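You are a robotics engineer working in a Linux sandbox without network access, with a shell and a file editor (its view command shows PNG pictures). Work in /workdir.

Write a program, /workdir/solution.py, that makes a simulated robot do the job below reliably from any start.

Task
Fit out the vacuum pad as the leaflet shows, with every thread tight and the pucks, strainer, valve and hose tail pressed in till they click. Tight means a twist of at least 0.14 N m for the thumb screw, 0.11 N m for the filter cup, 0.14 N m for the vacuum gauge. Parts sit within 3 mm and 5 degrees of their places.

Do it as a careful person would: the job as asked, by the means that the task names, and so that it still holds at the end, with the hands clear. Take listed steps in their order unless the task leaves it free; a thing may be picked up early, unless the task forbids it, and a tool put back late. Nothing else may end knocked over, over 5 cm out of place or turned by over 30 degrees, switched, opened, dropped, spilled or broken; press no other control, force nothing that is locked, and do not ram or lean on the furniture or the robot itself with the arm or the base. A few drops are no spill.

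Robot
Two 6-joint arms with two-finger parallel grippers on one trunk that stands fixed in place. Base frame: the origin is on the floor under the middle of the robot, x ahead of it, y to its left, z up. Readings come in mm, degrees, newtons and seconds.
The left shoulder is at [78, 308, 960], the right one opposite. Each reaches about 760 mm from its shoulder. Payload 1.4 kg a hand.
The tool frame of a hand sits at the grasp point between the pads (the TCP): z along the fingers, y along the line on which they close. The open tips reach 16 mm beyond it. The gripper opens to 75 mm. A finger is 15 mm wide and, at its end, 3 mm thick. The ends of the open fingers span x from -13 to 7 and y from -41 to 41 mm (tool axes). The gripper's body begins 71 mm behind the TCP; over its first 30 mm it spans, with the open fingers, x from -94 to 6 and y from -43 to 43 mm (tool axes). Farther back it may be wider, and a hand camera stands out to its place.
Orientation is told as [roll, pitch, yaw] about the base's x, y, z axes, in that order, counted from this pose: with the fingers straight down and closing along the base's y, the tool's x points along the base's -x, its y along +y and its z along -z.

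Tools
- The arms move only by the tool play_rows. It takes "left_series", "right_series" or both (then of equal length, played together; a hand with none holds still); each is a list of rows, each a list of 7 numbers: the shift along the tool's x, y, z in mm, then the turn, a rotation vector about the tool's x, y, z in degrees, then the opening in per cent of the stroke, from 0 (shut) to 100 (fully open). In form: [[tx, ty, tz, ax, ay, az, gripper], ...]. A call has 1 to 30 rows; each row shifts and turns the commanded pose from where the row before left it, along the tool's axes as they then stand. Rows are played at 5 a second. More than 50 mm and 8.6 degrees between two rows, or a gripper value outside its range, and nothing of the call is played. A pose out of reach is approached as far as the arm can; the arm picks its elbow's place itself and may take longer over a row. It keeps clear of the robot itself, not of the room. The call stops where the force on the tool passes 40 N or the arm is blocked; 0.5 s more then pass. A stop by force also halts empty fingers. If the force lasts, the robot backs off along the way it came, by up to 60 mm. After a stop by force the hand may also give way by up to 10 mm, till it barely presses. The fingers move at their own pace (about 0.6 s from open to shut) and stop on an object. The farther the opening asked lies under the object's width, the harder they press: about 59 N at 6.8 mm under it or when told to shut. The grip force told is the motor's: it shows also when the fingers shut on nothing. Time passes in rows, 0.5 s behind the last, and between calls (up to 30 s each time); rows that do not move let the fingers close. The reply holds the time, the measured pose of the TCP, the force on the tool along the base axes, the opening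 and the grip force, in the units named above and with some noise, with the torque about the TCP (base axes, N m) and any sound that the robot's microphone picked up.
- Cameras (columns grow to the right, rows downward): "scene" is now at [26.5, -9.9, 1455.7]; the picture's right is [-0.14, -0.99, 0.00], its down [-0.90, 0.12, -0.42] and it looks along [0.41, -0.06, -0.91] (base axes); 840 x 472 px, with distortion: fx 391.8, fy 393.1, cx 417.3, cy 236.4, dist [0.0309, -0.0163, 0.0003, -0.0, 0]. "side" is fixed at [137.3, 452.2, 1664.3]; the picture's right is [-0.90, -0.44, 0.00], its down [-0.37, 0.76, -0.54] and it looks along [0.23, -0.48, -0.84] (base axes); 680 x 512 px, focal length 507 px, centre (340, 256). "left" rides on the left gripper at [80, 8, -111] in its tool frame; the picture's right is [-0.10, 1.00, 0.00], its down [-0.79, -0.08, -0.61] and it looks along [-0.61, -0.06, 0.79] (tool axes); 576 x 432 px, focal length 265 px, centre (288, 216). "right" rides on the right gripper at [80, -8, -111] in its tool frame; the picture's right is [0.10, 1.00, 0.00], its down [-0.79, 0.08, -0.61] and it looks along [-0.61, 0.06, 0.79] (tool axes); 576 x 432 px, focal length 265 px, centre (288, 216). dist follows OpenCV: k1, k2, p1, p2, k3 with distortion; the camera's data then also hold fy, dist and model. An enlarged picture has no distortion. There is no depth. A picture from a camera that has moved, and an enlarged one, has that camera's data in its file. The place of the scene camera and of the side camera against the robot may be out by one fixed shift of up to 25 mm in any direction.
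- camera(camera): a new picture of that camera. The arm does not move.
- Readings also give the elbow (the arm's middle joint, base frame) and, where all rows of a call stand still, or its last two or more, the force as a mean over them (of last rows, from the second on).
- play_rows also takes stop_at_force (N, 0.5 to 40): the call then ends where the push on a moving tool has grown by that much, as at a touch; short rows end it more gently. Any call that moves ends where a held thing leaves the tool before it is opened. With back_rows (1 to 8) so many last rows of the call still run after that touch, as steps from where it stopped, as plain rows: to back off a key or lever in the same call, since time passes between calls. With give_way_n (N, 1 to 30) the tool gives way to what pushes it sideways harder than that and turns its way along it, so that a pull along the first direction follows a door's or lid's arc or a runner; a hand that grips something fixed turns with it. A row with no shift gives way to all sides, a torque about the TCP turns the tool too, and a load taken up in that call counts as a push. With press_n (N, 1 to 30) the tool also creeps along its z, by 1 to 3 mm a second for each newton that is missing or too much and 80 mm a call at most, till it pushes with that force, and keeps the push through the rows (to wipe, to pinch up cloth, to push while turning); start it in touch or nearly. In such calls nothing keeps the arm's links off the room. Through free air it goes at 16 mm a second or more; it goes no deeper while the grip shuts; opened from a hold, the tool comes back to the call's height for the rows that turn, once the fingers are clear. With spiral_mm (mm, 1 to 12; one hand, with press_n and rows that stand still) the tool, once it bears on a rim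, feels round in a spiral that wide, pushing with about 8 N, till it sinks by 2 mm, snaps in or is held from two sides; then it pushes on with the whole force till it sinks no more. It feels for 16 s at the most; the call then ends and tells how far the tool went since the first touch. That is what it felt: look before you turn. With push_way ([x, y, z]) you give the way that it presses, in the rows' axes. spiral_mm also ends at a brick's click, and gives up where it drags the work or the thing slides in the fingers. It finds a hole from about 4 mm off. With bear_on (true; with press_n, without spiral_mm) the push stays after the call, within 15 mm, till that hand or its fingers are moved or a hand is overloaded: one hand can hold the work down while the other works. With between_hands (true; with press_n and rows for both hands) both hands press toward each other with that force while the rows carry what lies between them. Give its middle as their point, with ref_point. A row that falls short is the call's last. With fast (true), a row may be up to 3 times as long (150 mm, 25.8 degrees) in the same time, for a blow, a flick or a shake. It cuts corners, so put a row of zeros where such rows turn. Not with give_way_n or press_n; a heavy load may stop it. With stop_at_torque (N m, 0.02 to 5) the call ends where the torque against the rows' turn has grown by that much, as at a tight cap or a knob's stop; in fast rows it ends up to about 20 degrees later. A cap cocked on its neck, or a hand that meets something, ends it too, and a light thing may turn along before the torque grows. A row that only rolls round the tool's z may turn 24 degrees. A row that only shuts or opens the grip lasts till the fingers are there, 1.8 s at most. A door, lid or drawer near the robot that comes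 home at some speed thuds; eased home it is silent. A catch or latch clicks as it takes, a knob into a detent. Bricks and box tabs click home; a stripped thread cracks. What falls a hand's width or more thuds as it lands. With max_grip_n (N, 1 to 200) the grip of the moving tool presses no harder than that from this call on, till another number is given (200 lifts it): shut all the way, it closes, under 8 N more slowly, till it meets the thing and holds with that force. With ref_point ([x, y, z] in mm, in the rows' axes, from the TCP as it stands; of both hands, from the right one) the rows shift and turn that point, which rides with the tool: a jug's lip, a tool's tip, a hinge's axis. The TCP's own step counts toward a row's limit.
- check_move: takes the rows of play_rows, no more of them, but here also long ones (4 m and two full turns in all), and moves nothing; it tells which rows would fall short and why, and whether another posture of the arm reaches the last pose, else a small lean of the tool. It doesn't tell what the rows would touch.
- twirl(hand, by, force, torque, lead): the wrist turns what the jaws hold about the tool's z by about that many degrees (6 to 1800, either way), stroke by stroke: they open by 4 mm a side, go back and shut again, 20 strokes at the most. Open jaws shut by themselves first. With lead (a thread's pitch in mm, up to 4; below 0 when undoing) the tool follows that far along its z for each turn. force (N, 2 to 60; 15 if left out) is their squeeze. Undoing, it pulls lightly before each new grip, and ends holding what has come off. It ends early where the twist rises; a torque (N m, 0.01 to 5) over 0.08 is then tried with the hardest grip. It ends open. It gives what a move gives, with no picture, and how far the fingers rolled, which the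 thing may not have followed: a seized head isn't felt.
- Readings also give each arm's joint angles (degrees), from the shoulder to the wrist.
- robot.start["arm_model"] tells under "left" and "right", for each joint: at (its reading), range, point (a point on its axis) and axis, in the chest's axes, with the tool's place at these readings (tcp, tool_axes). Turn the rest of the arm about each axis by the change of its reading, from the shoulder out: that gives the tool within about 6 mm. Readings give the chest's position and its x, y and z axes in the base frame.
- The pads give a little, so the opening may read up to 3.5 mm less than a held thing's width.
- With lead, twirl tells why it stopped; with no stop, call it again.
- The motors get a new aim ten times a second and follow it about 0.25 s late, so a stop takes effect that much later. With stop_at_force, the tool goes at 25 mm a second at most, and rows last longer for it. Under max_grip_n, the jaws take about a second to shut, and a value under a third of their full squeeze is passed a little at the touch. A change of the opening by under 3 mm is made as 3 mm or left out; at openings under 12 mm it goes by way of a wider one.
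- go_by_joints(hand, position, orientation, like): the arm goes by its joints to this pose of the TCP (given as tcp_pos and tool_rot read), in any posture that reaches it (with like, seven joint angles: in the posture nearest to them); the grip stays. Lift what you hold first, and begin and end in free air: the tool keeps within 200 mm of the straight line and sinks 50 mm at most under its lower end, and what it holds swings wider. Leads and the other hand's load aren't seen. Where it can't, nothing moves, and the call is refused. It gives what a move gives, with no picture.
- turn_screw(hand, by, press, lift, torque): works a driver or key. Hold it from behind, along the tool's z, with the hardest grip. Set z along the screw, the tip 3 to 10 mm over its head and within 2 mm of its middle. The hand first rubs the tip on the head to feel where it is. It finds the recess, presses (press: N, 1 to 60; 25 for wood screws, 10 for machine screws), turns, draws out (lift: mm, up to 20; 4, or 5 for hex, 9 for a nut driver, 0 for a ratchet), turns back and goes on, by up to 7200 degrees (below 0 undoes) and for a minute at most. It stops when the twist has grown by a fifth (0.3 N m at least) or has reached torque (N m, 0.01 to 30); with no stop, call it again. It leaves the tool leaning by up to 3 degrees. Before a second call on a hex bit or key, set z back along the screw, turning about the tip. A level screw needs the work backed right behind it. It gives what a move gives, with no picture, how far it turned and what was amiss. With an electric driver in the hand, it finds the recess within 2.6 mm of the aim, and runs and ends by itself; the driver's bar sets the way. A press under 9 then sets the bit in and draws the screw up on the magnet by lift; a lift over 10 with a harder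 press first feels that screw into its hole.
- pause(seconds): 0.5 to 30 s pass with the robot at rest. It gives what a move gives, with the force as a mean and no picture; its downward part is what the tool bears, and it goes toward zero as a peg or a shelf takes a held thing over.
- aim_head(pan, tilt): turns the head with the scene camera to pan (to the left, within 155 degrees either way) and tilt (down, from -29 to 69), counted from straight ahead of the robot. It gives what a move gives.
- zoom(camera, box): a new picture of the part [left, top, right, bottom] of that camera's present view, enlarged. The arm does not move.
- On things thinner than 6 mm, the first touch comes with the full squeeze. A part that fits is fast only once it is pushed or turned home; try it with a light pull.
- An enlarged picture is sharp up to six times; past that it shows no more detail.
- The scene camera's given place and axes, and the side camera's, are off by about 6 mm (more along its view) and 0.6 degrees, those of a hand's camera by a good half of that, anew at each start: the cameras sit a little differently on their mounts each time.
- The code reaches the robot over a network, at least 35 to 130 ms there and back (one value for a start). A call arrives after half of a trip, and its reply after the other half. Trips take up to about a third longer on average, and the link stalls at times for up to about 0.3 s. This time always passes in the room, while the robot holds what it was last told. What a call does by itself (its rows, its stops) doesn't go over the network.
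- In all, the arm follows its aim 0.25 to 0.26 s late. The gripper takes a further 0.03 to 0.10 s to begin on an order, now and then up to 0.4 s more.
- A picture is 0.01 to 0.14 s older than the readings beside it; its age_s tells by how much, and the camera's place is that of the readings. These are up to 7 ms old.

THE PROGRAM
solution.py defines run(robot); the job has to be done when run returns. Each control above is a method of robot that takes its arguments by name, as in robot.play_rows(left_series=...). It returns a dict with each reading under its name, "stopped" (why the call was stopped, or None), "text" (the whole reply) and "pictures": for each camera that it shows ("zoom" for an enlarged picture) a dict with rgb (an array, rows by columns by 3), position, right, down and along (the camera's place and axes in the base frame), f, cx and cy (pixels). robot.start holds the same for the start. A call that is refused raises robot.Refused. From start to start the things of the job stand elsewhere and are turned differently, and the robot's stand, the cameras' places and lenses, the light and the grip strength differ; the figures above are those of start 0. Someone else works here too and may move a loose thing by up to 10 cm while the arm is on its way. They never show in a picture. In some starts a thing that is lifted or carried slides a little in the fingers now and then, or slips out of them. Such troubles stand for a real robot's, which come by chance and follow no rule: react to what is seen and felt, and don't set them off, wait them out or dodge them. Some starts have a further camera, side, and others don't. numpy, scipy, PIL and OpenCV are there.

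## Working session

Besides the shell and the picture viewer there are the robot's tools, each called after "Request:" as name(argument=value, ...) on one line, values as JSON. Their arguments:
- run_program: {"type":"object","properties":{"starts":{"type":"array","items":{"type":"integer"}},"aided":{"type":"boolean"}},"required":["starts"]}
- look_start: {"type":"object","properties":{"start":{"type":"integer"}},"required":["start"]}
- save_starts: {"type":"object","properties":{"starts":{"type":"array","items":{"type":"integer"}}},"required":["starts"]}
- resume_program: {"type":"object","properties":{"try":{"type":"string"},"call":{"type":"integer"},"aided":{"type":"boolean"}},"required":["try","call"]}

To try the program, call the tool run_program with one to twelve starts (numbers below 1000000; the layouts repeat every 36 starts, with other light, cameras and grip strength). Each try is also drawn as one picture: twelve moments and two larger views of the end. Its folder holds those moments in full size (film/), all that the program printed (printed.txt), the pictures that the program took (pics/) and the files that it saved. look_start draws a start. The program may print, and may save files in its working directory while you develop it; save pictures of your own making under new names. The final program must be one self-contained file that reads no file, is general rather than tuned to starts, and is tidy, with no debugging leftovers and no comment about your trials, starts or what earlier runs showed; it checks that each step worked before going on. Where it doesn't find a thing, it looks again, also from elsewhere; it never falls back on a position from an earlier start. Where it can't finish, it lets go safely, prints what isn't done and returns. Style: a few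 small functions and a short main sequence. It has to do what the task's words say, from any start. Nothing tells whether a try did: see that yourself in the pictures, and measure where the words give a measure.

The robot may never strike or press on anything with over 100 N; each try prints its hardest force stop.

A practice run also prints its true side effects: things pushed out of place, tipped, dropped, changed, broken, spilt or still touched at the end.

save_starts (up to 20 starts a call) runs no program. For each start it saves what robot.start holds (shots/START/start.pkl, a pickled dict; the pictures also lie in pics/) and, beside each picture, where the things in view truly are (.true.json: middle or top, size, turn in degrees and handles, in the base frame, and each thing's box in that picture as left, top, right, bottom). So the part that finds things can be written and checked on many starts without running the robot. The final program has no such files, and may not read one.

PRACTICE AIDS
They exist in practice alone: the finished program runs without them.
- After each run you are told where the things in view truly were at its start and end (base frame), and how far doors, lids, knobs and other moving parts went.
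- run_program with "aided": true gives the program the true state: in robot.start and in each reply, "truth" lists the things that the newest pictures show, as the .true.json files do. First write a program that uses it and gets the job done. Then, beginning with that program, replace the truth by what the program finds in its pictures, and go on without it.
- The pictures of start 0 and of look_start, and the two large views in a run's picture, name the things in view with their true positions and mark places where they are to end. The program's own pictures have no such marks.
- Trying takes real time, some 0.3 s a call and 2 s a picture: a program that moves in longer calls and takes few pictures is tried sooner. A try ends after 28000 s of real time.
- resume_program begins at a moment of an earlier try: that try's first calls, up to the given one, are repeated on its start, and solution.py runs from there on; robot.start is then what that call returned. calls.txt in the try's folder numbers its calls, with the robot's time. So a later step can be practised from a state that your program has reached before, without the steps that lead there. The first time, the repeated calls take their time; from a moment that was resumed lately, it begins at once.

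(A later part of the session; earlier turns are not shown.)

```bash
cd /workdir; sed -n 1,290p src/h_skills.py
```

```text
# ---------------------------------------------------------------- taking and laying down

SQUEEZE = {"cup": 24, "cartridge": 30}  # newtons; all else takes the full grip
LEEWAY = 3  # by how much a grip may have turned out deeper than planned


def one_grip(hand):
    """The grip that a hand has on its part."""
    return Grips(inv(hand.hold)[None], np.array([hand.width]), np.zeros(1))


def shove(bench, thing, push):
    """Slide a part over the table with the shut fingers, in stretches so short that nothing heavy gives way."""
    hand, heading = push.hand, unit(push.shift)
    note("shove", thing.kind, hand.name, push.cost, push.shift, "tilt", angle_between(push.tool[:3, 2], -Z))  # DEBUG
    bench.use(hand)
    hand.travel(pose(HOVER * Z) @ push.tool, bench.relief(), 0)
    hand.line(pose(14 * Z) @ push.tool)
    hand.settle(push.tool, 2.5)
    for distance in np.arange(7, norm(push.shift) + 8, 10):
        hand.line(pose(distance * heading) @ push.tool, 3, push=0.5 * WEIGHTS.get(thing.kind, 0) * heading, rest=0)
        gone = (hand.pose() - push.tool)[:3, 3] @ heading
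        note("  gone", distance, (hand.pose() - push.tool)[:3, 3], hand.reading("ft_force"))  # DEBUG
        if gone < distance - 18:
            break
    thing.T = pose(max(gone - 7, 0) * heading) @ thing.T
    hand.line(pose(-4 * heading) @ hand.pose(), 4, rest=0)
    hand.line(pose(HOVER * Z) @ hand.pose(), 10)


def plan_grasp(bench, thing, route):
    """A grasp on a part; one that lies too awkwardly for that is shoved elsewhere instead."""
    grasp = route.grasp(thing, bench.relief(thing), bench.random)
    if grasp and grasp.effort + 5 * bench.misses < 15:
        return grasp
    push = route.push(thing, bench.relief(), bench.bounds, bench.random)
    note("awkward", grasp and grasp.effort, push and push.cost, route.prospects(thing, np.zeros((1, 3))))  # DEBUG
    if push and not (grasp and push.cost > grasp.effort + 5 * bench.misses):
        shove(bench, thing, push)
        bench.misses = 0
        raise Trouble(f"the {thing.kind} had to be shoved")
    if not grasp:
        raise Trouble(f"there is no way to take the {thing.kind}")
    return grasp


def take(bench, thing, route):
    """Pick up a loose part in a way that suits its route; returns the hand."""
    grasp = route.grasp(thing, bench.relief(thing), bench.random)
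    bench.inspect(grasp.hand if grasp else bench.nearest_hand(thing.middle()), thing)
    for _ in range(4):
        grasp = plan_grasp(bench, thing, route)
        hand, before = grasp.hand, thing.T
        note("take", thing.kind, hand.name, grasp.cost, grasp.effort, "tilt", angle_between(grasp.tool[:3, 2], -Z), grasp.width, grasp.opening)  # DEBUG
        bench.use(hand)
        hand.travel(hover(grasp.tool), bench.relief(), min(grasp.opening, 75))
        view = hand.look(thing.middle(), thing.shape.radius + 15)
        seen = locate(view, thing.kind, thing.T[None], 10, bench.around(hand, thing), (3, 3, 0.8, 1.5, 1.5, 3), 1)
        shot("hover", view, [seen], others=hand.fingers())  # DEBUG
        bench.confirm(thing, seen)
        tool = thing.T @ inv(before) @ grasp.tool
        if norm(gap(grasp.tool, tool)[:3]) < 5:
            break
    hand.line(hover(tool, 14))
    hand.settle(tool)
    missed = gap(tool, hand.pose())
    width = hand.grip(0, SQUEEZE.get(thing.kind, 200)) if norm(missed[:3]) < 4 else 0
    note(" grip", width, missed)  # DEBUG
    if not -4 < width - grasp.width < 2:
        hand.grip(min(grasp.opening, 75))
        hand.line(hover(tool))
        bench.misses += 1
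        raise Trouble(f"the fingers missed the {thing.kind}")
    hand.held, hand.width, hand.source = thing, grasp.width, hand.pose()
    hand.hold = inv(tool @ step(missed * [1, 0, 1, 0, 1, 0])) @ thing.T
    lift(hand)
    if "strip" in thing.kind:
        tell_side(hand, (width + hand.reading("grip_width")) / 2)
    bench.sight_held(hand, hand.look(thing.middle(), thing.shape.radius + 10))
    return hand


def lift(hand):
    """Raise the held part, or leave it where it is if a thread holds it there."""
    here = hand.pose()
    hand.line(hover(here, 14), 7)
    note(" lifted", (hand.pose() - here)[2, 3], hand.reading("ft_force"))  # DEBUG
    if hand.held.threaded and (hand.pose() - here)[2, 3] < 4:
        hand.line(here, 7)
        raise Trouble(f"the {let_go(hand).kind} is stuck")
    hand.line(hover(here), 12)


def tell_side(hand, width):
    """A strip is a millimetre higher than wide, so the fingers' width tells which of its faces they hold."""
    note(" strip width", width, hand.width)  # DEBUG
    if abs(hand.hold[1, 1]) < 0.95 and abs(hand.hold[1, 2]) < 0.95:
        return
    hand.width = 13 if width > 11.15 else 12
    if (hand.width == 13) != (abs(hand.hold[1, 2]) > 0.7):
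        hand.hold = hand.hold @ turn(X, 90)
        hand.held.T = hand.pose() @ hand.hold


def let_go(hand):
    """Open the fingers a little and draw back."""
    here, thing = hand.pose(), hand.held
    hand.follow([here], rest=0)
    hand.held = None
    hand.grip(hand.width + 8)
    hand.line(hover(here, 12), 8, rest=0)
    hand.line(hover(here))
    return thing


def set_down(bench, hand, route):
    """Lay the held part on the spot from which its route goes on best."""
    costs, stop = route.by_stop(hand, one_grip(hand))
    tool, rest = stop(0) if np.isfinite(costs[0]) else (pose(2 * Z) @ hand.source, hand.source @ hand.hold)
    note("set down", costs[0], tool[:3, 3], "tilt", angle_between(tool[:3, 2], -Z), angle_between((tool @ hand.hold)[:3, 2], Z))  # DEBUG
    hand.travel(hover(tool), route.relief)
    hand.line(hover(tool, 8))
    hand.settle(tool)
    held, resting = (carry(T, hand.held.shape.corners)[:, 2].min() for T in (tool @ hand.hold, rest))
    hand.line(pose((resting - held) * Z) @ tool, 1.5)
    let_go(hand).T = rest


def fetch(bench, seat):
    """Get a part into a hand such that the hand can bring it to the seat; returns the hand."""
    kind = seat.kind
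    for _ in range(5):
        doubts = sum(thing.kind == kind for thing in bench.doubted[-3:])
        if (doubts == 3 and bench.failures % 2) or not any(thing.kind == kind for thing in bench.loose):
            bench.scout(kind)
        things = [thing for thing in bench.loose if thing.kind == kind]
        things = [thing for thing in things if norm(thing.middle() - seat.pose(bench)[:3, 3]) < 25 + thing.shape.radius / 2] or things
        if len(things) > 1:
            route = bench.route(kind, seat.goal(bench))
            grasps = [route.grasp(thing, bench.relief(thing), bench.random) for thing in things]
            things = [things[np.argmin([grasp.cost if grasp else np.inf for grasp in grasps])]]
        route = bench.route(kind, seat.goal(bench), things[0])
        hand = take(bench, things[0], route)
        straight = bench.route(kind, seat.goal(bench, LEEWAY)).straight(hand, one_grip(hand))[0][0]
        if straight < RESTAGE + 10 or straight < route.by_stop(hand, one_grip(hand))[0][0] + 3:
            return hand
        set_down(bench, hand, route)
    raise Trouble(f"no fitting grip on the {kind}")


# ---------------------------------------------------------------- fitting parts

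class Seat:
    """Where a part belongs on its host, the height at which it meets its opening, and how it is put and made fast."""

    def __init__(self, kind, host, place, entry, put, fasten, yaw=0):
        self.kind, self.host, self.T = kind, host, pose(place) @ turn(Z, yaw)
        self.entry, self.put, self.fasten = entry, put, fasten
        self.ready = {"screw": 8, "cup": 10, "fence": 20}.get(kind, entry - 1.5 if entry else 5)  # the most that it stands up once put
        self.thing, self.redo = None, False

    def pose(self, bench):
        return bench.host(self.host).T @ self.T

    def goal(self, bench, leeway=0):
        """The pose as far down as the fingers have to bring the part."""
        return self.pose(bench) @ pose(Z * (leeway + 2))


def take_aim(bench, hand, seat):
    bench.sight_work(hand, seat.host, seat.pose(bench)[:3, 3], max(80, SHAPES[seat.kind].radius + 20))


def arrive(bench, hand, seat, start):
    """Carry the held part to a start pose (in the seat's frame) and take aim there.

    Returns a function that gives the tool pose for any such pose, and one that tells the part's present one."""
    def tool_at(T):
        return seat.pose(bench) @ T @ spin @ inv(hand.hold)

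    for _ in range(3):
        goal, hold = seat.goal(bench, LEEWAY), hand.hold
        costs, tool = bench.route(seat.kind, goal).straight(hand, one_grip(hand))
        if np.isinf(costs[0]):
            raise Trouble(f"the {seat.kind} lies badly in the fingers")
        spin = inv(goal) @ tool(0) @ hand.hold
        note("arrive", seat.kind, costs[0], "tilt", angle_between(tool(0)[:3, 2], -Z))  # DEBUG
        hand.travel(pose(22 * Z) @ tool_at(start), bench.relief())
        hand.line(tool_at(start))
        take_aim(bench, hand, seat)
        if norm(gap(hold, hand.hold)[3:]) < 8:
            break
    return tool_at, lambda: gap(seat.pose(bench), hand.pose() @ hand.hold @ inv(spin))


def peck_in(bench, hand, seat):
    """Dip the part onto its opening, each time a little elsewhere, until it sinks in."""
    def dip(aim, *heights):
        hand.follow(tool_at(pose(np.outer(seat.entry + np.array(heights), Z)) @ aim))
        return offset()[:3] - seat.entry * Z

    landings = [-1.1, -1.1]
    for n in range(24):
        if n % 8 == 0:
            tool_at, offset = arrive(bench, hand, seat, pose((seat.entry + 12) * Z))
            centre = dip(np.eye(4), 13, 13, 10, 7, 4) * [-0.6, -0.6, 0]
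            note("  dry", offset())  # DEBUG
        if n % 4 == 0:
            take_aim(bench, hand, seat)
        skew = np.sin(2.1 * n) * min(1, n / 6) * (seat.kind == "fence")
        aim = pose(centre + carry(turn(Z, 137.5 * n), (0.55 + n // 8 * 0.25) * np.sqrt(n % 8) * X)) @ turn(Z, skew)
        rim = sorted(landings)[-2]
        landings.append(dip(aim, 10, 10, 7, 4, 1, -2, -5)[2])
        note("  peck", aim[:2, 3] - centre[:2], offset()[:3] - seat.entry * Z, hand.reading("ft_force")[2])  # DEBUG
        if landings[-1] < rim - 1.6 and dip(aim, -7, -9)[2] < rim - 3.4:
            break
    else:
        raise Trouble(f"the {seat.kind} does not find its hole")
    note("  sank", offset(), hand.reading("ft_force")[2])  # DEBUG
    hand.line(pose(-min(offset()[2] - 5, 25) * Z * (seat.kind == "cup")) @ hand.pose(), 3)
    stir(hand, (0, 2, 4, 5, 2, 0) if seat.fasten is screw_home else (0,))
    for aside in 2.5 * SPINS[np.arange(8) * 9 % 24, :3, 0]:
        if offset()[2] > seat.ready - 1.7 and seat.fasten is screw_home:
            dip(pose(aside) @ aim, *(offset()[2] - seat.entry + np.array([2.5, 2.5, 0, -3])))
            note("   jog", offset())  # DEBUG
    note("  down", offset(), hand.reading("ft_force")[2])  # DEBUG


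def stir(hand, radii):
    """Circle with the held part under a light push, so that it drops as deep as it will."""
    centre = hand.pose()
    for radius in radii:
        centre[2, 3] = hand.pose()[2, 3] - 1
        hand.follow(pose(radius * SPINS[::3 if radius else 12, :3, 0]) @ centre, -2.5 * Z, rest=0)
        note("   stir", hand.pose()[:3, 3] - centre[:3, 3], hand.reading("ft_force")[2])  # DEBUG


def slide_in(bench, hand, seat):
    """Set the manifold on the pad's board and slide its nipple into the plate."""
    tool_at, offset = arrive(bench, hand, seat, pose([0, -18, 14]))
    inward = seat.pose(bench)[:3, 1]
    for n in range(10):
        aside = 0.7 * (n // 2) * (-1) ** (n // 2)
        hand.settle(tool_at(pose([aside, -15, 1])))
        hand.line(tool_at(pose([aside, -15, 0])), push=-1.5 * Z)
        hand.line(tool_at(pose([aside, 0, 0])), 2, push=1.5 * inward - 1.5 * Z, rest=2)
        note("  slide", offset())  # DEBUG
        if offset()[1] > -8:
            hand.line(tool_at(pose(Y)), 2, push=4.5 * inward - 1.5 * Z, rest=3)
            note("  slide", offset())  # DEBUG
            return
    raise Trouble("the manifold's nipple does not find its hole")


def lay_in(bench, hand, seat):
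    """Dip a corner of the strip into the groove, slide it against an end and a side, and lay it flat.

    Heights count from where it comes to rest on the plate's rim, to which the seat's y points."""
    tool_at, offset = arrive(bench, hand, seat, pose(20 * Z))
    axes, place, slope = seat.pose(bench)[:3, :3], seat.pose(bench)[:3, 3], 3 if seat.kind == "long strip" else 7
    ways = np.where(np.array([(tool_at(np.eye(4))[:3, 3] - place) @ axes[:, 0], (arm_base(hand.side) - place) @ axes[:, 1], 1]) < 0, -1, 1)

    def stance(x, y, z, roll=0, pitch=0):
        corner = SHAPES[seat.kind].corners.max(0) * ways * [1, 1, -1]
        return tool_at(pose([x, y, z + level] * ways) @ about(corner, turn(Y, ways[0] * pitch) @ turn(X, -ways[1] * roll)))

    def ease_to(push, *where):
        hand.line(stance(*where), 1.5, 2, push=axes @ (push * ways * [1, 1, -1]), rest=2)
        note("  lay", where, np.append(offset()[:3] * ways - level * Z, offset()[3:]), hand.reading("ft_force"))  # DEBUG
        return offset()[:3] * ways - level * Z

    for _ in range(4):
        level = 0
        hand.settle(stance(0, 0, 19))
        take_aim(bench, hand, seat)
        hand.line(stance(0, 14.5 * ways[1], 16), 6)
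        level = np.clip(ease_to((0, 0, 3), 0, 14.5 * ways[1], 4)[2] - 5, -2.5, 4)
        hand.line(stance(0, 14.5 * ways[1], 16), 6, rest=0)
        hand.settle(stance(-4, -3, 7, 16, slope))
        ease_to((0, 0, 1), -4, -3, 1.5, 16, slope)
        if ease_to((2, 0, 1), 0.5, -3, 1.5, 16, slope)[0] < 5:
            ease_to((1.5, 0, 2), 0.5, -3, 1.5, 16)
            ease_to((0.5, 1.5, 2), 0.5, 0.5, 0.5, 16)
            ease_to((0, 1.5, 2.5), 0.5, 0.5, 0)
            for x, y in (-1, 0), (0, -1), (1, 0), (0, 1):
                ease_to((1.5 * x, 1.5 * y, 3), x, y, 0)
            if ease_to((0, 0, 4), 0, 0, 0)[2] < 2.5:
                return
        hand.line(pose(18 * Z) @ hand.pose(), 5)
        ways[0] *= -1
```

```bash
cd /workdir; sed -n 290,530p src/h_skills.py
```

```text
        ways[0] *= -1
    raise Trouble(f"the {seat.kind} does not go into the groove")


def adopt(bench, seat, thing):
    """Count a loose part as standing on the seat."""
    bench.loose.remove(thing)
    bench.fitted.append(thing)
    seat.thing = thing


def unseat(bench, seat, reason):
    """Count the part on a seat as loose again, to be put anew."""
    bench.fitted.remove(seat.thing)
    bench.loose.append(seat.thing)
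    seat.thing, seat.redo = None, True
    raise Misfit(f"the {seat.kind} {reason}")


def behold(bench, hand, seat):
    """Look whether the part stands on its seat; returns how far it is off (mm, degrees)."""
    thing, kind = seat.thing, seat.kind
    for again in False, True:
        if again or angle_between(carry(hand.pose(), hand.mount[:3, 3]) - thing.middle(), Z) > 50:
            bench.visit(hand, thing.middle(), thing.shape.radius)
        view = bench.sight_work(hand, seat.host, thing.middle(), max(70, thing.shape.radius + 20))
        others, place = bench.around(hand, thing), seat.pose(bench)
        if kind in ROUND:
            seen = locate(view, kind, place @ pose(np.outer(np.arange(0, 13, 2), Z)), 0.5, others, (0.4, 0.4, 4, 1.5, 1.5, 1))
        else:
            seen = locate(view, kind, place @ pose(np.outer([0, 5, 10], Z)[:3 if kind == "fence" else 1]), 3, others, (2, 1.5), 1)
        off = gap(place, seen.T)
        note("measure", kind, seen.quality, off)  # DEBUG
        shot("measure", view, [seen], others=others, crop=(thing.middle(), thing.shape.radius + 20))  # DEBUG
        if seen.quality > 0.44 and norm(off[:2]) < 4.5 and off[2] < seat.ready:
            thing.T = seen.T
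            return off
    unseat(bench, seat, "is not on its seat")


def fingertip(bench, points, relief, slant=30):
    """The best hand and tool poses to have the shut fingertips at these points, in one attitude; or None."""
    leans = turn(np.array(list(itertools.product(range(-slant, slant + 1, 10), repeat=2))) @ [X, Y])
    attitude = (leans[:, None] @ SPINS).reshape(-1, 4, 4) @ pose(axes=DOWN)
    tips = carry(attitude, np.array([[6, 3, 16], [6, -3, 16], [-6, 3, 16], [-6, -3, 16]]))
    weights = np.exp(-tips[..., 2:] + tips[..., 2:].min(1, keepdims=True))
    lowest = (tips * weights).sum(1) / weights.sum(1) * [1, 1, 0] + tips[..., 2:].min(1) * Z
    tools = pose(np.array(points)[:, None] - lowest) @ attitude
    costs = np.array([sum(tool_costs(hand, pose(2 * Z) @ row, [0], relief) for row in tools) for hand in bench.hands])
    costs += 6 * np.array([[hand.parked] for hand in bench.hands]) + bench.random.uniform(0, 0.5, costs.shape)
    which, best = np.unravel_index(costs.argmin(), costs.shape)
    if not np.isfinite(costs.min()):
        raise Trouble("no way to get the fingertips there")
    return bench.hands[which], tools[:, best]


def poke(bench, seat, spots, force):
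    """Press on spots (in the seat's frame), up to the force or to a click; returns by how much each lies higher."""
    place, before = seat.pose(bench), bench.pad.T
    hand, tools = fingertip(bench, carry(place, np.array(spots)), bench.relief(seat.thing))
    bench.use(hand)
    hand.travel(pose(35 * Z) @ tools[0], bench.relief(), 0)
    take_aim(bench, hand, seat)
    rise, rises = np.clip(gap(seat.pose(bench), seat.thing.T)[2], 0, 12), []

    def press(push):
        hand.follow([pose((hand.pose() - tool)[2, 3] * Z) @ tool], -push * Z, rest=2)
        note("  poke", push, hand.reading("ft_force"), hand.pose()[:3, 3] - tool[:3, 3])  # DEBUG

    for tool in bench.pad.T @ inv(before) @ tools:
        hand.line(pose((rise + 22) * Z) @ tool, rest=0)
        hand.settle(pose((rise + 6) * Z) @ tool)
        hand.line(pose((rise - 3) * Z) @ tool, 1.5)
        for push in np.linspace(0, force, int(force / 4) + 1)[1:]:
            if not bench.link.clicked:
                press(push)
        press(4)
        rises.append((hand.pose() - tool)[2, 3])
        hand.line(pose((rise + 22) * Z) @ tool, rest=0)
    hand.line(pose(35 * Z) @ tool)
    hand.grip(50)
    note("stands", seat.kind, np.array(rises))  # DEBUG
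    return np.array(rises)


def top_spots(seat):
    """Where to press on a part: its middle, or both ends of a long one."""
    length, _, top = seat.thing.shape.corners.max(0)
    return [(0, 0, top)] if seat.kind in ROUND else [(length - 15, 0, top), (15 - length, 0, top)]


def rest_home(bench, seat):
    off = gap(seat.pose(bench), seat.thing.T)
    if norm(off[:3]) > 2.6 or norm(off[3:]) > 3:
        unseat(bench, seat, "does not lie right")


def click_home(bench, seat):
    for _ in range(3):
        if not bench.link.clicked:
            poke(bench, seat, top_spots(seat), 33)
    if not bench.link.clicked:
        unseat(bench, seat, "does not click home")


def press_home(bench, seat):
    for _ in range(2):
        if abs(poke(bench, seat, top_spots(seat), 20)).max() < 3.2:
            return
    unseat(bench, seat, "does not go down")


def bed_home(bench, seat):
    """Press on both ends of a strip, and tell their heights against the plate beside it."""
    for _ in range(2):
        first, plate, last = poke(bench, seat, np.insert(top_spots(seat), 1, (0, -20, -1.5), 0), 8)
        if max(first, last) - plate < 2.6:
            return
    unseat(bench, seat, "does not go down")


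SLIP_GRIP = {"screw": 45, "gauge": 24, "cup": 24}  # newtons, at which the fingers slip before the thread suffers
TIGHT = 0.24  # N m, as read with the wrist's friction in it


def turning_range(bench, seat):
    """The hand that can turn a seated part the farthest in one stroke, and its tool poses for that stroke."""
    (height, width), best = ROUND[seat.kind][0], (0, None, None)
    relief, top = bench.relief(seat.thing), seat.thing.shape.corners[:, 2].max()
    tools = seat.pose(bench) @ turn(Z, np.arange(0, -720, -10)) @ pose((top - 9 + 16) * Z, DOWN)
    for hand in bench.hands:
        q, margin = hand.reach(tools)
        fine = (margin > 3) & (hand.reach(hover(tools, 30))[1] > 1) & (relief.room(tools, hand_skin(width, width + 8)) > 1)
        for first in range(36):
            count = np.argmin(np.append(fine[first:first + 21], False))
            score = count + margin[first:first + count + 1].min().clip(0, 20) / 10 - 3 * hand.parked
            if count > 3 and score > best[0]:
                best = score, hand, tools[first:first + count]
    if best[1] is None:
        raise Trouble(f"no room to turn the {seat.kind}")
    return best[1:]


def twist(bench, seat, way, most):
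    """Turn the part in (way 1) or out (way -1) by up to so many degrees; returns how far, whether it got tight, and the hand."""
    hand, tools = turning_range(bench, seat)
    width, before = ROUND[seat.kind][0][1], bench.pad.T
    bench.use(hand)
    hand.travel(hover(tools[::way][0], 30), bench.relief(), width + 9)
    rise = behold(bench, hand, seat)[2]
    tools = pose(rise / 2 * Z) @ bench.pad.T @ inv(before) @ tools[::way]
    hand.settle(tools[0])
    hand.width, span, tight, turned = width, 10 * (len(tools) - 1), 0, 0
    short = about(seat.pose(bench)[:3, 3], turn(Z, -np.arange(1, min(span, 50), 6))) @ tools[0]
    note("strokes", hand.name, span, way)  # DEBUG
    while turned < most and tight < 2:
        reached = norm(gap(hand.pose(), tools)[:, 3:], axis=1).argmin()
        hand.play([hand.aim], [width + 9])
        hand.follow(np.vstack([tools[reached::-2], tools[:1]]), fast=True)
        hand.grip(0, SLIP_GRIP[seat.kind] * (1 if way > 0 else 1.4))
        seat.thing.threaded = True
        try:
            hand.follow(short if tight else tools[::2], -2.5 * Z * (way > 0), rest=0, fast=True)
            resisted = hand.reading("ft_torque")[2] > TIGHT
        except Trouble as trouble:
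            if "left the tool" not in str(trouble):
                raise
            resisted = not tight  # the fingers slipped on it; a short stroke tells whether it is tight
        turned += 0 if tight else span
        tight = tight + 1 if way > 0 and resisted else 0
        note("  stroke", bench.link.reply["time"], hand.reading("grip_width"), gap(tools[0], hand.pose()), hand.reading("ft_torque")[2], tight)  # DEBUG
    let_go(hand)
    return turned, tight == 2, hand


def screw_home(bench, seat):
    """Turn the part in till it is tight, and out again if it got tight before it was down."""
    turned, tight, hand = twist(bench, seat, 1, 3200)
    if not tight:
        unseat(bench, seat, "does not get tight")
    if behold(bench, hand, seat)[2] > 2.2 and turned < 800:
        twist(bench, seat, -1, turned + 200)
        raise Trouble(f"the {seat.kind} got tight before it was down")


def free_run(bench, thing, margin):
    """How far the pad may be drawn toward the robot before it comes within a margin (mm) of a loose part."""
    runs = np.arange(0, 200, 5)
    points = carry(inv(bench.pad.T), carry(thing.T, thing.shape.skin) + runs[:, None, None] * X) - bench.pad.shape.middle
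    met = (abs(points) < np.ptp(bench.pad.shape.corners, axis=0) / 2 + margin)[..., :2].all(-1).any(-1)
    return runs[met].min(initial=999)


def wanted_pull(bench):
    """How far the pad is to come toward the robot, so that the arms reach all of it; the table's edge sets a limit."""
    pull = min(bench.pad.T[0, 3] - 360, carry(bench.pad.T, bench.pad.shape.corners)[:, 0].min() - bench.bounds[0, 0] + 85)
    return pull if pull > 20 else 0


def clear_away(bench, things):
    for thing in things:
        route = bench.route(thing.kind, None, thing, keep_out=200)
        set_down(bench, take(bench, thing, route), route)


def clear_way(bench):
    """Move the parts that lie before the pad, or in the gaps beside it, to free spots."""
    pull, near = wanted_pull(bench), [thing for thing in bench.loose if thing.middle()[0] < bench.pad.middle()[0] + 20]
    clear_away(bench, [thing for thing in near if pull and free_run(bench, thing, 8) < pull + 10])


def draw_near(bench):
    """Pull the pad by its rim toward the robot."""
    pull = min(wanted_pull(bench), *(free_run(bench, thing, -4) - 10 for thing in bench.loose))
    if pull < 20:
        return
    rims = bench.pad.T @ pose([[-85.5, -25, 0], [85.5, -25, 0], [7, -70.7, 0], [7, 70.7, 0]]) @ turn(Z, [90, 90, 0, 0])
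    tools = rims[rims[:, 0, 3].argmin()] @ HALF_TURNS[:2, None] @ turn(Y, np.arange(-20, 21, 10)) @ pose(12.5 * Z, DOWN)
    tools, relief = tools.reshape(-1, 4, 4), bench.relief()
    costs = np.array([tool_costs(hand, pose(8 * Z) @ tools, [17], relief) for hand in bench.hands])
    which, best = np.unravel_index(costs.argmin(), costs.shape)
    hand, grip = bench.hands[which], inv(bench.pad.T) @ tools[best]
    bench.use(hand)
    hand.travel(hover(tools[best], 25), relief, 17)
    bench.sight_work(hand, "pad", tools[best][:3, 3], 100)
    hand.settle(hover(bench.pad.T @ grip, 7))
    hand.line(bench.pad.T @ grip, 2, push=-2 * Z)
    width, here = hand.grip(0, 40), hand.pose()
    if width > 4:
        hand.line(pose(-pull * X) @ here, 6, push=-10 * X)
    note("drag", pull, width, hand.pose()[:3, 3] - here[:3, 3])  # DEBUG
    bench.move_work(pose((hand.pose()[:3, 3] - here[:3, 3]) * [1, 1, 0]))
    hand.width = 9
    let_go(hand)
    bench.survey()
    if wanted_pull(bench) > 30:
        raise Trouble("the pad did not come near enough")
```

```bash
cd /workdir; cp -r src dev/src_ctx10; awk '/===== 19/,0' runs/047_start13/log.txt | cut -c1-170 | head -60; ls runs/047_start13 | head -30
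```

```text
===== 19 valve 2360.2
 rest/free 0.81 0.83 1.15 [ 0.1 -0.4 -0.8]
   #118 inspect
 seen valve 0.81 7.35 [ 1.5 -2.8 -4.8] 0.07
take valve right 2.34 1.87 tilt 0.07 20.0 36.0
   #119 hover
 seen valve 0.76 7.26 [-0.3  2.1 -0. ] 0.15
  settle [ 0.7  0.8 -0.7]
 grip 18.6 [ 1.  -0.4 -0.7 -0.1  0.2  0.2]
 lifted 13.63 [0.9, -0.3, -1.5]
 held 0.74 [-0.2  0.1 -0.2  0.  -0.   0. ]
arrive valve 0.48 tilt 0.18
 work manifold 0.54 [ 0.2  2.2 -0.6 -0.   0.   0.2]
 work manifold 0.55 [ 0.2  2.2 -0.6 -0.   0.   0.2]
 work manifold 0.54 [ 0.2  2.2 -0.6 -0.   0.   0.2]
 held 0.66 [ 0.  -0.1 -0.  -0.   0.  -0. ]
   #120 aim
  dry [-0.3 -1.2 14.7  0.1  0.1 -0.1]
 work manifold 0.52 [-0.2 -0.1 -0.1 -0.  -0.   0.1]
 work manifold 0.53 [-0.2 -0.1 -0.1  0.  -0.   0.1]
 work manifold 0.52 [-0.2 -0.1 -0.1 -0.   0.   0.1]
 held 0.67 [ 0. -0. -0. -0.  0.  0.]
   #121 aim
  peck [0. 0.] [ 0.  -0.4 -5. ] -0.1
  sank [0.2 0.2 1.8 0.1 0.  0.1] 0.3
   stir [ 0.4 -1.   0.2] 2.2
  down [ 0.3 -1.4  1.3 -0.1 -0.  -0.1] 2.2
 work manifold 0.52 [ 0.4 -0.8  0.7 -0.   0.  -0.2]
 work manifold 0.52 [ 0.3 -0.8  0.8 -0.   0.  -0.2]
 work manifold 0.52 [ 0.3 -0.8  0.7 -0.   0.  -0.2]
measure valve 0.74 [ 0.3 -0.4  0.6  0.4  0.2 -0. ]
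   #122 measure
 work manifold 0.65 [-1.   0.7 -0.3 -0.   0.   0.3]
  settle [-0.7  0.2 -0.9]
  poke 4.12 [-1.8, -1.1, 3.3] [0.6 0.1 2.4]
  poke 8.25 [-0.5, 0.3, 7.7] [0.5 0.  1.9]
  poke 12.38 [-0.9, -1.3, 11.5] [0.2 0.3 1.3]
  poke 16.5 [-0.5, -0.7, 14.4] [0.4 0.1 0.6]
   << heard: snap
  poke 20.62 [-0.8, -0.5, 20.3] [-0.2 -0.2 -0.8]
  poke 4 [-1.1, 0.3, 3.9] [ 0.7 -0.5  1.6]
stands valve [1.6]
calls.txt
film
film.png
log.txt
pics
printed.txt
sh
solution.py
```

```bash
cd /workdir; awk '/===== 17/,/===== 18/' runs/047_start9/log.txt | cut -c1-170 | head -70; cat dev/dbg.py
```

```text
===== 17 gauge 2093.1
anchor right [-2.  -1.7  0.7  0.1 -0.2  0.1]
 rest/free 0.63 0.63 0.33 [-0.3 -0.1  0.5]
   #114 inspect
 seen gauge 0.63 18.34 [ 0.6 -1.   0.7] 0.09
take gauge right 2.37 1.87 tilt 0.09 42.0 58.0
   #115 hover
 seen gauge 0.69 18.5 [-0.2 -0.4  0.1] 0.33
  settle [-0.5 -0.4 -2.2]
  settle [ 1.  -0.7 -1.4]
  settle [0.  0.1 1.9]
  settle [-0.8  0.4  1.3]
 grip 40.3 [-0.4  0.8  1.3 -0.1 -0.  -0.1]
 lifted 7.7 [2.2, -0.6, -1.8]
 held 0.67 [0.3 0.2 0.1 0.  0.  0. ]
arrive gauge 0.5 tilt 0.46
 work manifold 0.54 [-0.9  0.3 -0.5  0.1 -0.  -0.2]
 work manifold 0.54 [-0.9  0.3 -0.5  0.1 -0.  -0.2]
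 work manifold 0.54 [-0.9  0.3 -0.5  0.1 -0.  -0.2]
 held 0.69 [-0.   0.1  0.5 -0.2  0.  -0. ]
   #116 aim
  dry [ 0.5 -0.9 12.4 -0.1  0.2 -0.1]
 work manifold 0.54 [ 0.7 -0.4 -0.3  0.1 -0.1 -0. ]
 work manifold 0.54 [ 0.7 -0.4 -0.3  0.1 -0.1 -0. ]
 work manifold 0.54 [ 0.7 -0.4 -0.3  0.1 -0.1 -0. ]
 held 0.68 [ 0.  -0.2 -0.7  0.2 -0.   0. ]
   #117 aim
  peck [0. 0.] [-0.2  0.3 -4.5] 2.9
  sank [-0.1  0.4  4.3  0.  -0.1  0.1] 4.5
   stir [0.  0.  0.7] 3.5
   stir [ 0.9 -1.1  0.9] 3.2
   stir [ 1.  -1.5  0.8] 2.5
   stir [ 0.7 -1.6  0.7] 2.6
   stir [ 0.6 -1.5  0.9] 3.0
   stir [ 0.4 -0.4  0.8] 4.4
  down [ 0.4 -0.1  3.2  0.3  0.   0.7] 4.4
 work manifold 0.57 [ 0.3  0.5  0.5  0.  -0.1  0.1]
measure gauge 0.65 [-0.4  0.4  4.5  0.4  0.3  0. ]
   #118 measure
 work manifold 0.72 [-0.6  0.5  0.4 -0.1 -0.1  0.3]
measure gauge 0.66 [ 0.2 -0.5  3.9 -0.5 -0.3  0. ]
   #119 measure
  settle [-0.1  0.4 -0.4]
strokes right 180 1
  stroke 2163.6 41.0 [  0.7  -0.1   0.9   0.1   0.1 179.7] 0.03 0
  stroke 2172.0 41.0 [  1.5   0.1   1.2   0.2   0.2 179.9] 0.04 0
  stroke 2180.4 41.0 [  1.4  -0.5   1.2   0.3   0.7 179.6] 0.04 0
  stroke 2188.7 41.0 [  1.5  -0.7   1.5   0.1   0.7 179.6] 0.05 0
  stroke 2197.1 41.0 [  1.7  -0.2   1.5  -0.1   0.6 179.6] 0.04 0
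  stroke 2205.4 41.0 [  0.7   0.3   0.4   0.2  -0.  178.8] 0.26 1
  stroke 2213.5 41.0 [-0.3 -2.7  2.4  0.5  0.  46. ] 0.37 2
 work manifold 0.66 [ 0.6 -0.6  0.5 -0.1 -0.1 -0.3]
measure gauge 0.64 [-0.1 -0.6  0.9 -0.3  0.4 -0. ]
   #120 measure
===== 18 hose tail 2217.7
import numpy as np, cv2, pickle
def overlay(view, things, others=(), crop=None, up=1, img=None, col=(255,0,255)):
    im=np.clip(view.rgb if img is None else img,0,255).astype(np.uint8)
    if crop is None: lo=np.zeros(2,int); hi=view.size
    else:
        c=view.project(crop[0]); r=crop[1]*view.scale(crop[0]); lo=np.clip(c-r,0,view.size-2).astype(int); hi=np.clip(c+r,lo+2,view.size).astype(int)
    im=np.ascontiguousarray(im[lo[1]:hi[1],lo[0]:hi[0]])
    if up>20: up=up/max(im.shape[:2])
    im=cv2.resize(im,None,fx=up,fy=up,interpolation=cv2.INTER_CUBIC)
    for t in things:
        px=view.edges(t,[o for o in others if o is not t])[2]
        for u in (px-lo+.5)*up-.5:
            if 0<=u[0]<im.shape[1]-1 and 0<=u[1]<im.shape[0]-1: im[int(u[1]+.5),int(u[0]+.5)]=col
    return im
def sheet(ims,cols,out='/workdir/pics/m.png',labels=None):
    H=max(i.shape[0] for i in ims);W=max(i.shape[1] for i in ims);rows=(len(ims)+cols-1)//cols
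    m=np.zeros((rows*H,min(cols,len(ims))*W,3),np.uint8)
    for k,i in enumerate(ims):
        y,x=k//cols*H,k%cols*W; m[y:y+i.shape[0],x:x+i.shape[1]]=i
        if labels: cv2.putText(m,labels[k],(x+2,y+12),0,.42,(255,255,0),1,cv2.LINE_AA)
    cv2.imwrite(out,m[...,::-1])
TRUTH=[None]
class Log:
    def __init__(s,robot,keep=True): s.r=robot;s.log=[];s.start=robot.start;s.Refused=robot.Refused;s.keep=keep;s.n=0
    def __getattr__(s,n):
        def f(**k):
            s.n+=1
            try: r=getattr(s.r,n)(**k)
            except s.r.Refused as e:
                print('refused',n,e); raise
            if s.keep: s.log.append((n,k,r))
            if r.get('truth'): TRUTH[0]=r['truth']
            return r
        return f
    def save(s): pickle.dump((s.start,s.log),open('log.pkl','wb'))
```

```bash
cd /workdir; wc -l runs/047_start13/calls.txt; tail -52 runs/047_start13/calls.txt | cut -c1-220; ls runs/047_start13/pics | tail -12; cat sh.py
```

```text
1680 runs/047_start13/calls.txt
1629 2358.8 s play_rows
1630 2360.2 s play_rows
1631 2362.5 s play_rows
1632 2363.4 s go_by_joints
1633 2363.5 s zoom
1634 2368.0 s play_rows
1635 2368.9 s go_by_joints
1636 2369.1 s zoom
1637 2370.4 s play_rows
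1638 2371.3 s play_rows
1639 2373.1 s play_rows
1640 2374.2 s play_rows
1641 2375.4 s play_rows
1642 2376.9 s play_rows
1643 2377.0 s zoom
1644 2380.0 s play_rows
1645 2380.9 s go_by_joints
1646 2381.9 s play_rows
1647 2382.2 s zoom
1648 2386.6 s play_rows
1649 2386.7 s zoom
1650 2391.4 s play_rows
1651 2392.6 s play_rows
1652 2393.7 s play_rows
1653 2394.8 s play_rows
1654 2395.6 s play_rows
1655 2396.6 s play_rows
1656 2397.7 s play_rows
1657 2398.9 s play_rows
1658 2399.0 s zoom
1659 2404.3 s play_rows
1660 2405.2 s go_by_joints
1661 2405.3 s zoom
1662 2406.9 s play_rows
1663 2407.8 s play_rows
1664 2409.4 s play_rows
1665 2411.6 s play_rows
1666 2412.9 s play_rows
1667 2414.2 s play_rows
1668 2415.4 s play_rows
1669 2416.7 s play_rows
1670 2417.9 s play_rows
1671 2419.2 s play_rows
1672 2420.0 s play_rows
1673 2421.1 s play_rows
1674 2422.4 s play_rows
1675 2423.2 s play_rows
1676 2424.2 s play_rows
1677 2425.2 s play_rows
1678 2426.5 s play_rows
1679 2429.9 s play_rows
1680 2430.7 s go_by_joints
947_zoom.json
947_zoom.png
964_zoom.json
964_zoom.png
967_zoom.json
967_zoom.png
974_zoom.json
974_zoom.png
988_zoom.json
988_zoom.png
991_zoom.json
991_zoom.png
import sys,glob,cv2,numpy as np
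sys.path.insert(0,'/workdir/dev')
from ex import *
# sh.py size run: n n nc run: n ...  (nc: crop on the last thing)
size=int(sys.argv[1]); ims=[]; lab=[]
for a in sys.argv[2:]:
    if a.endswith(':'): run=sorted(glob.glob(f'/workdir/runs/*{a[:-1]}'))[-1]; continue
    f=glob.glob(run+'/sh/%03d_*.jpg'%int(a.rstrip('c')))[0]
    if a.endswith('c'):
        v,th,o,_=load_shot(f[:-3]+'pkl'); im=overlay(v,th,o,crop=(th[-1].middle(),th[-1].shape.radius+8),up=size)
    else:
        im=cv2.imread(f)[...,::-1]; k=size/max(im.shape[:2]); im=cv2.resize(im,None,fx=k,fy=k,interpolation=cv2.INTER_AREA)
    ims.append(im); lab.append(run.split('start')[-1]+'/'+os.path.basename(f)[:-4])
sheet(ims,max(1,1900//size),labels=lab)
```

```bash
cd /workdir; python3 sh.py 620 047_start13: 120 121 122 047_start9: 116 117 118
```

```text
(no output)
```

View /workdir/pics/m.png

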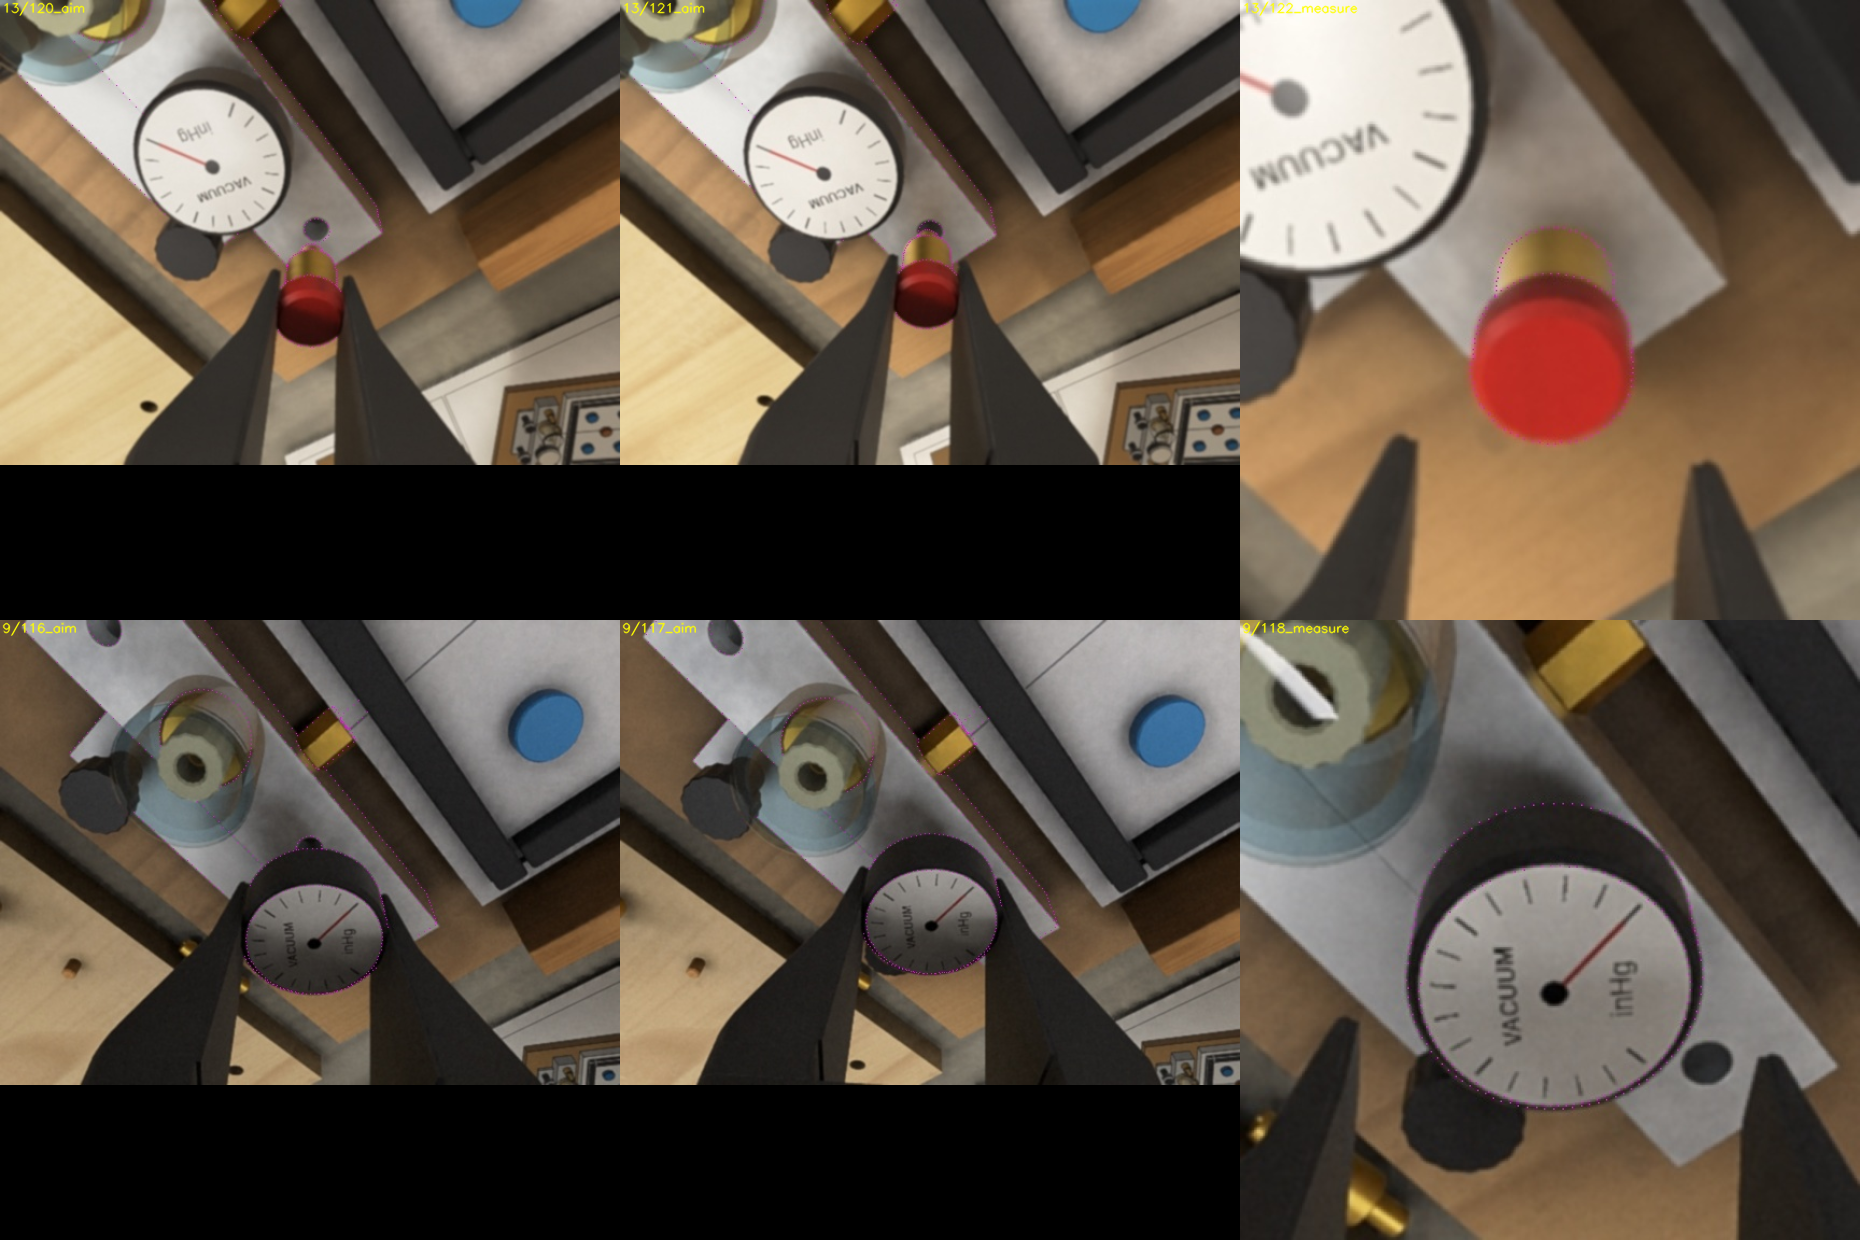

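```bash
cd /workdir; cat mont.py; ls runs/047_start13/pics | sort -n | tail -24 | grep png | tr '\n' ' '; python3 mont.py 3 630 runs/047_start13/pics/{1633,1647,1649,1658,1661}_zoom.png runs/047_start13/film/$(ls runs/047_start13/film | tail -1); ls runs/047_start13/film
```

```text
import sys
from PIL import Image, ImageDraw
def mont(files,out,cols=3,w=None,label=True):
    ims=[Image.open(f).convert('RGB') for f in files]
    if w: ims=[i.resize((w,int(i.height*w/i.width)),Image.LANCZOS) for i in ims]
    W=max(i.width for i in ims);H=max(i.height for i in ims)
    rows=(len(ims)+cols-1)//cols
    m=Image.new('RGB',(W*min(cols,len(ims)),H*rows))
    for k,i in enumerate(ims):
        if label: ImageDraw.Draw(i).text((3,3),files[k].split('/')[-1],fill=(255,0,255))
        m.paste(i,(W*(k%cols),H*(k//cols)))
    m.save(out)
if __name__=='__main__':
    mont(sys.argv[3:],'/workdir/pics/m.png',int(sys.argv[1]),int(sys.argv[2]) or None)
1662_zoom.png 1666_zoom.png 1668_zoom.png 1677_zoom.png 1680_zoom.png 1700_zoom.png 1703_zoom.png 1710_zoom.png 1714_zoom.png 1716_zoom.png 1725_zoom.png 1728_zoom.png 00_0s.png
01_72s.png
02_128s.png
03_219s.png
04_341s.png
05_527s.png
06_853s.png
07_1056s.png
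08_1309s.png
09_1610s.png
10_1981s.png
11_2431s.pngTraceback (most recent call last):
  File "/workdir/mont.py", line 14, in <module>
    mont(sys.argv[3:],'/workdir/pics/m.png',int(sys.argv[1]),int(sys.argv[2]) or None)
    ~~~~^^^^^^^^^^^^^^^^^^^^^^^^^^^^^^^^^^^^^^^^^^^^^^^^^^^^^^^^^^^^^^^^^^^^^^^^^^^^^^
  File "/workdir/mont.py", line 4, in mont
    ims=[Image.open(f).convert('RGB') for f in files]
         ~~~~~~~~~~^^^
    fp = builtins.open(filename, "rb")
FileNotFoundError: [Errno 2] No such file or directory: 'runs/047_start13/pics/1633_zoom.png'
```

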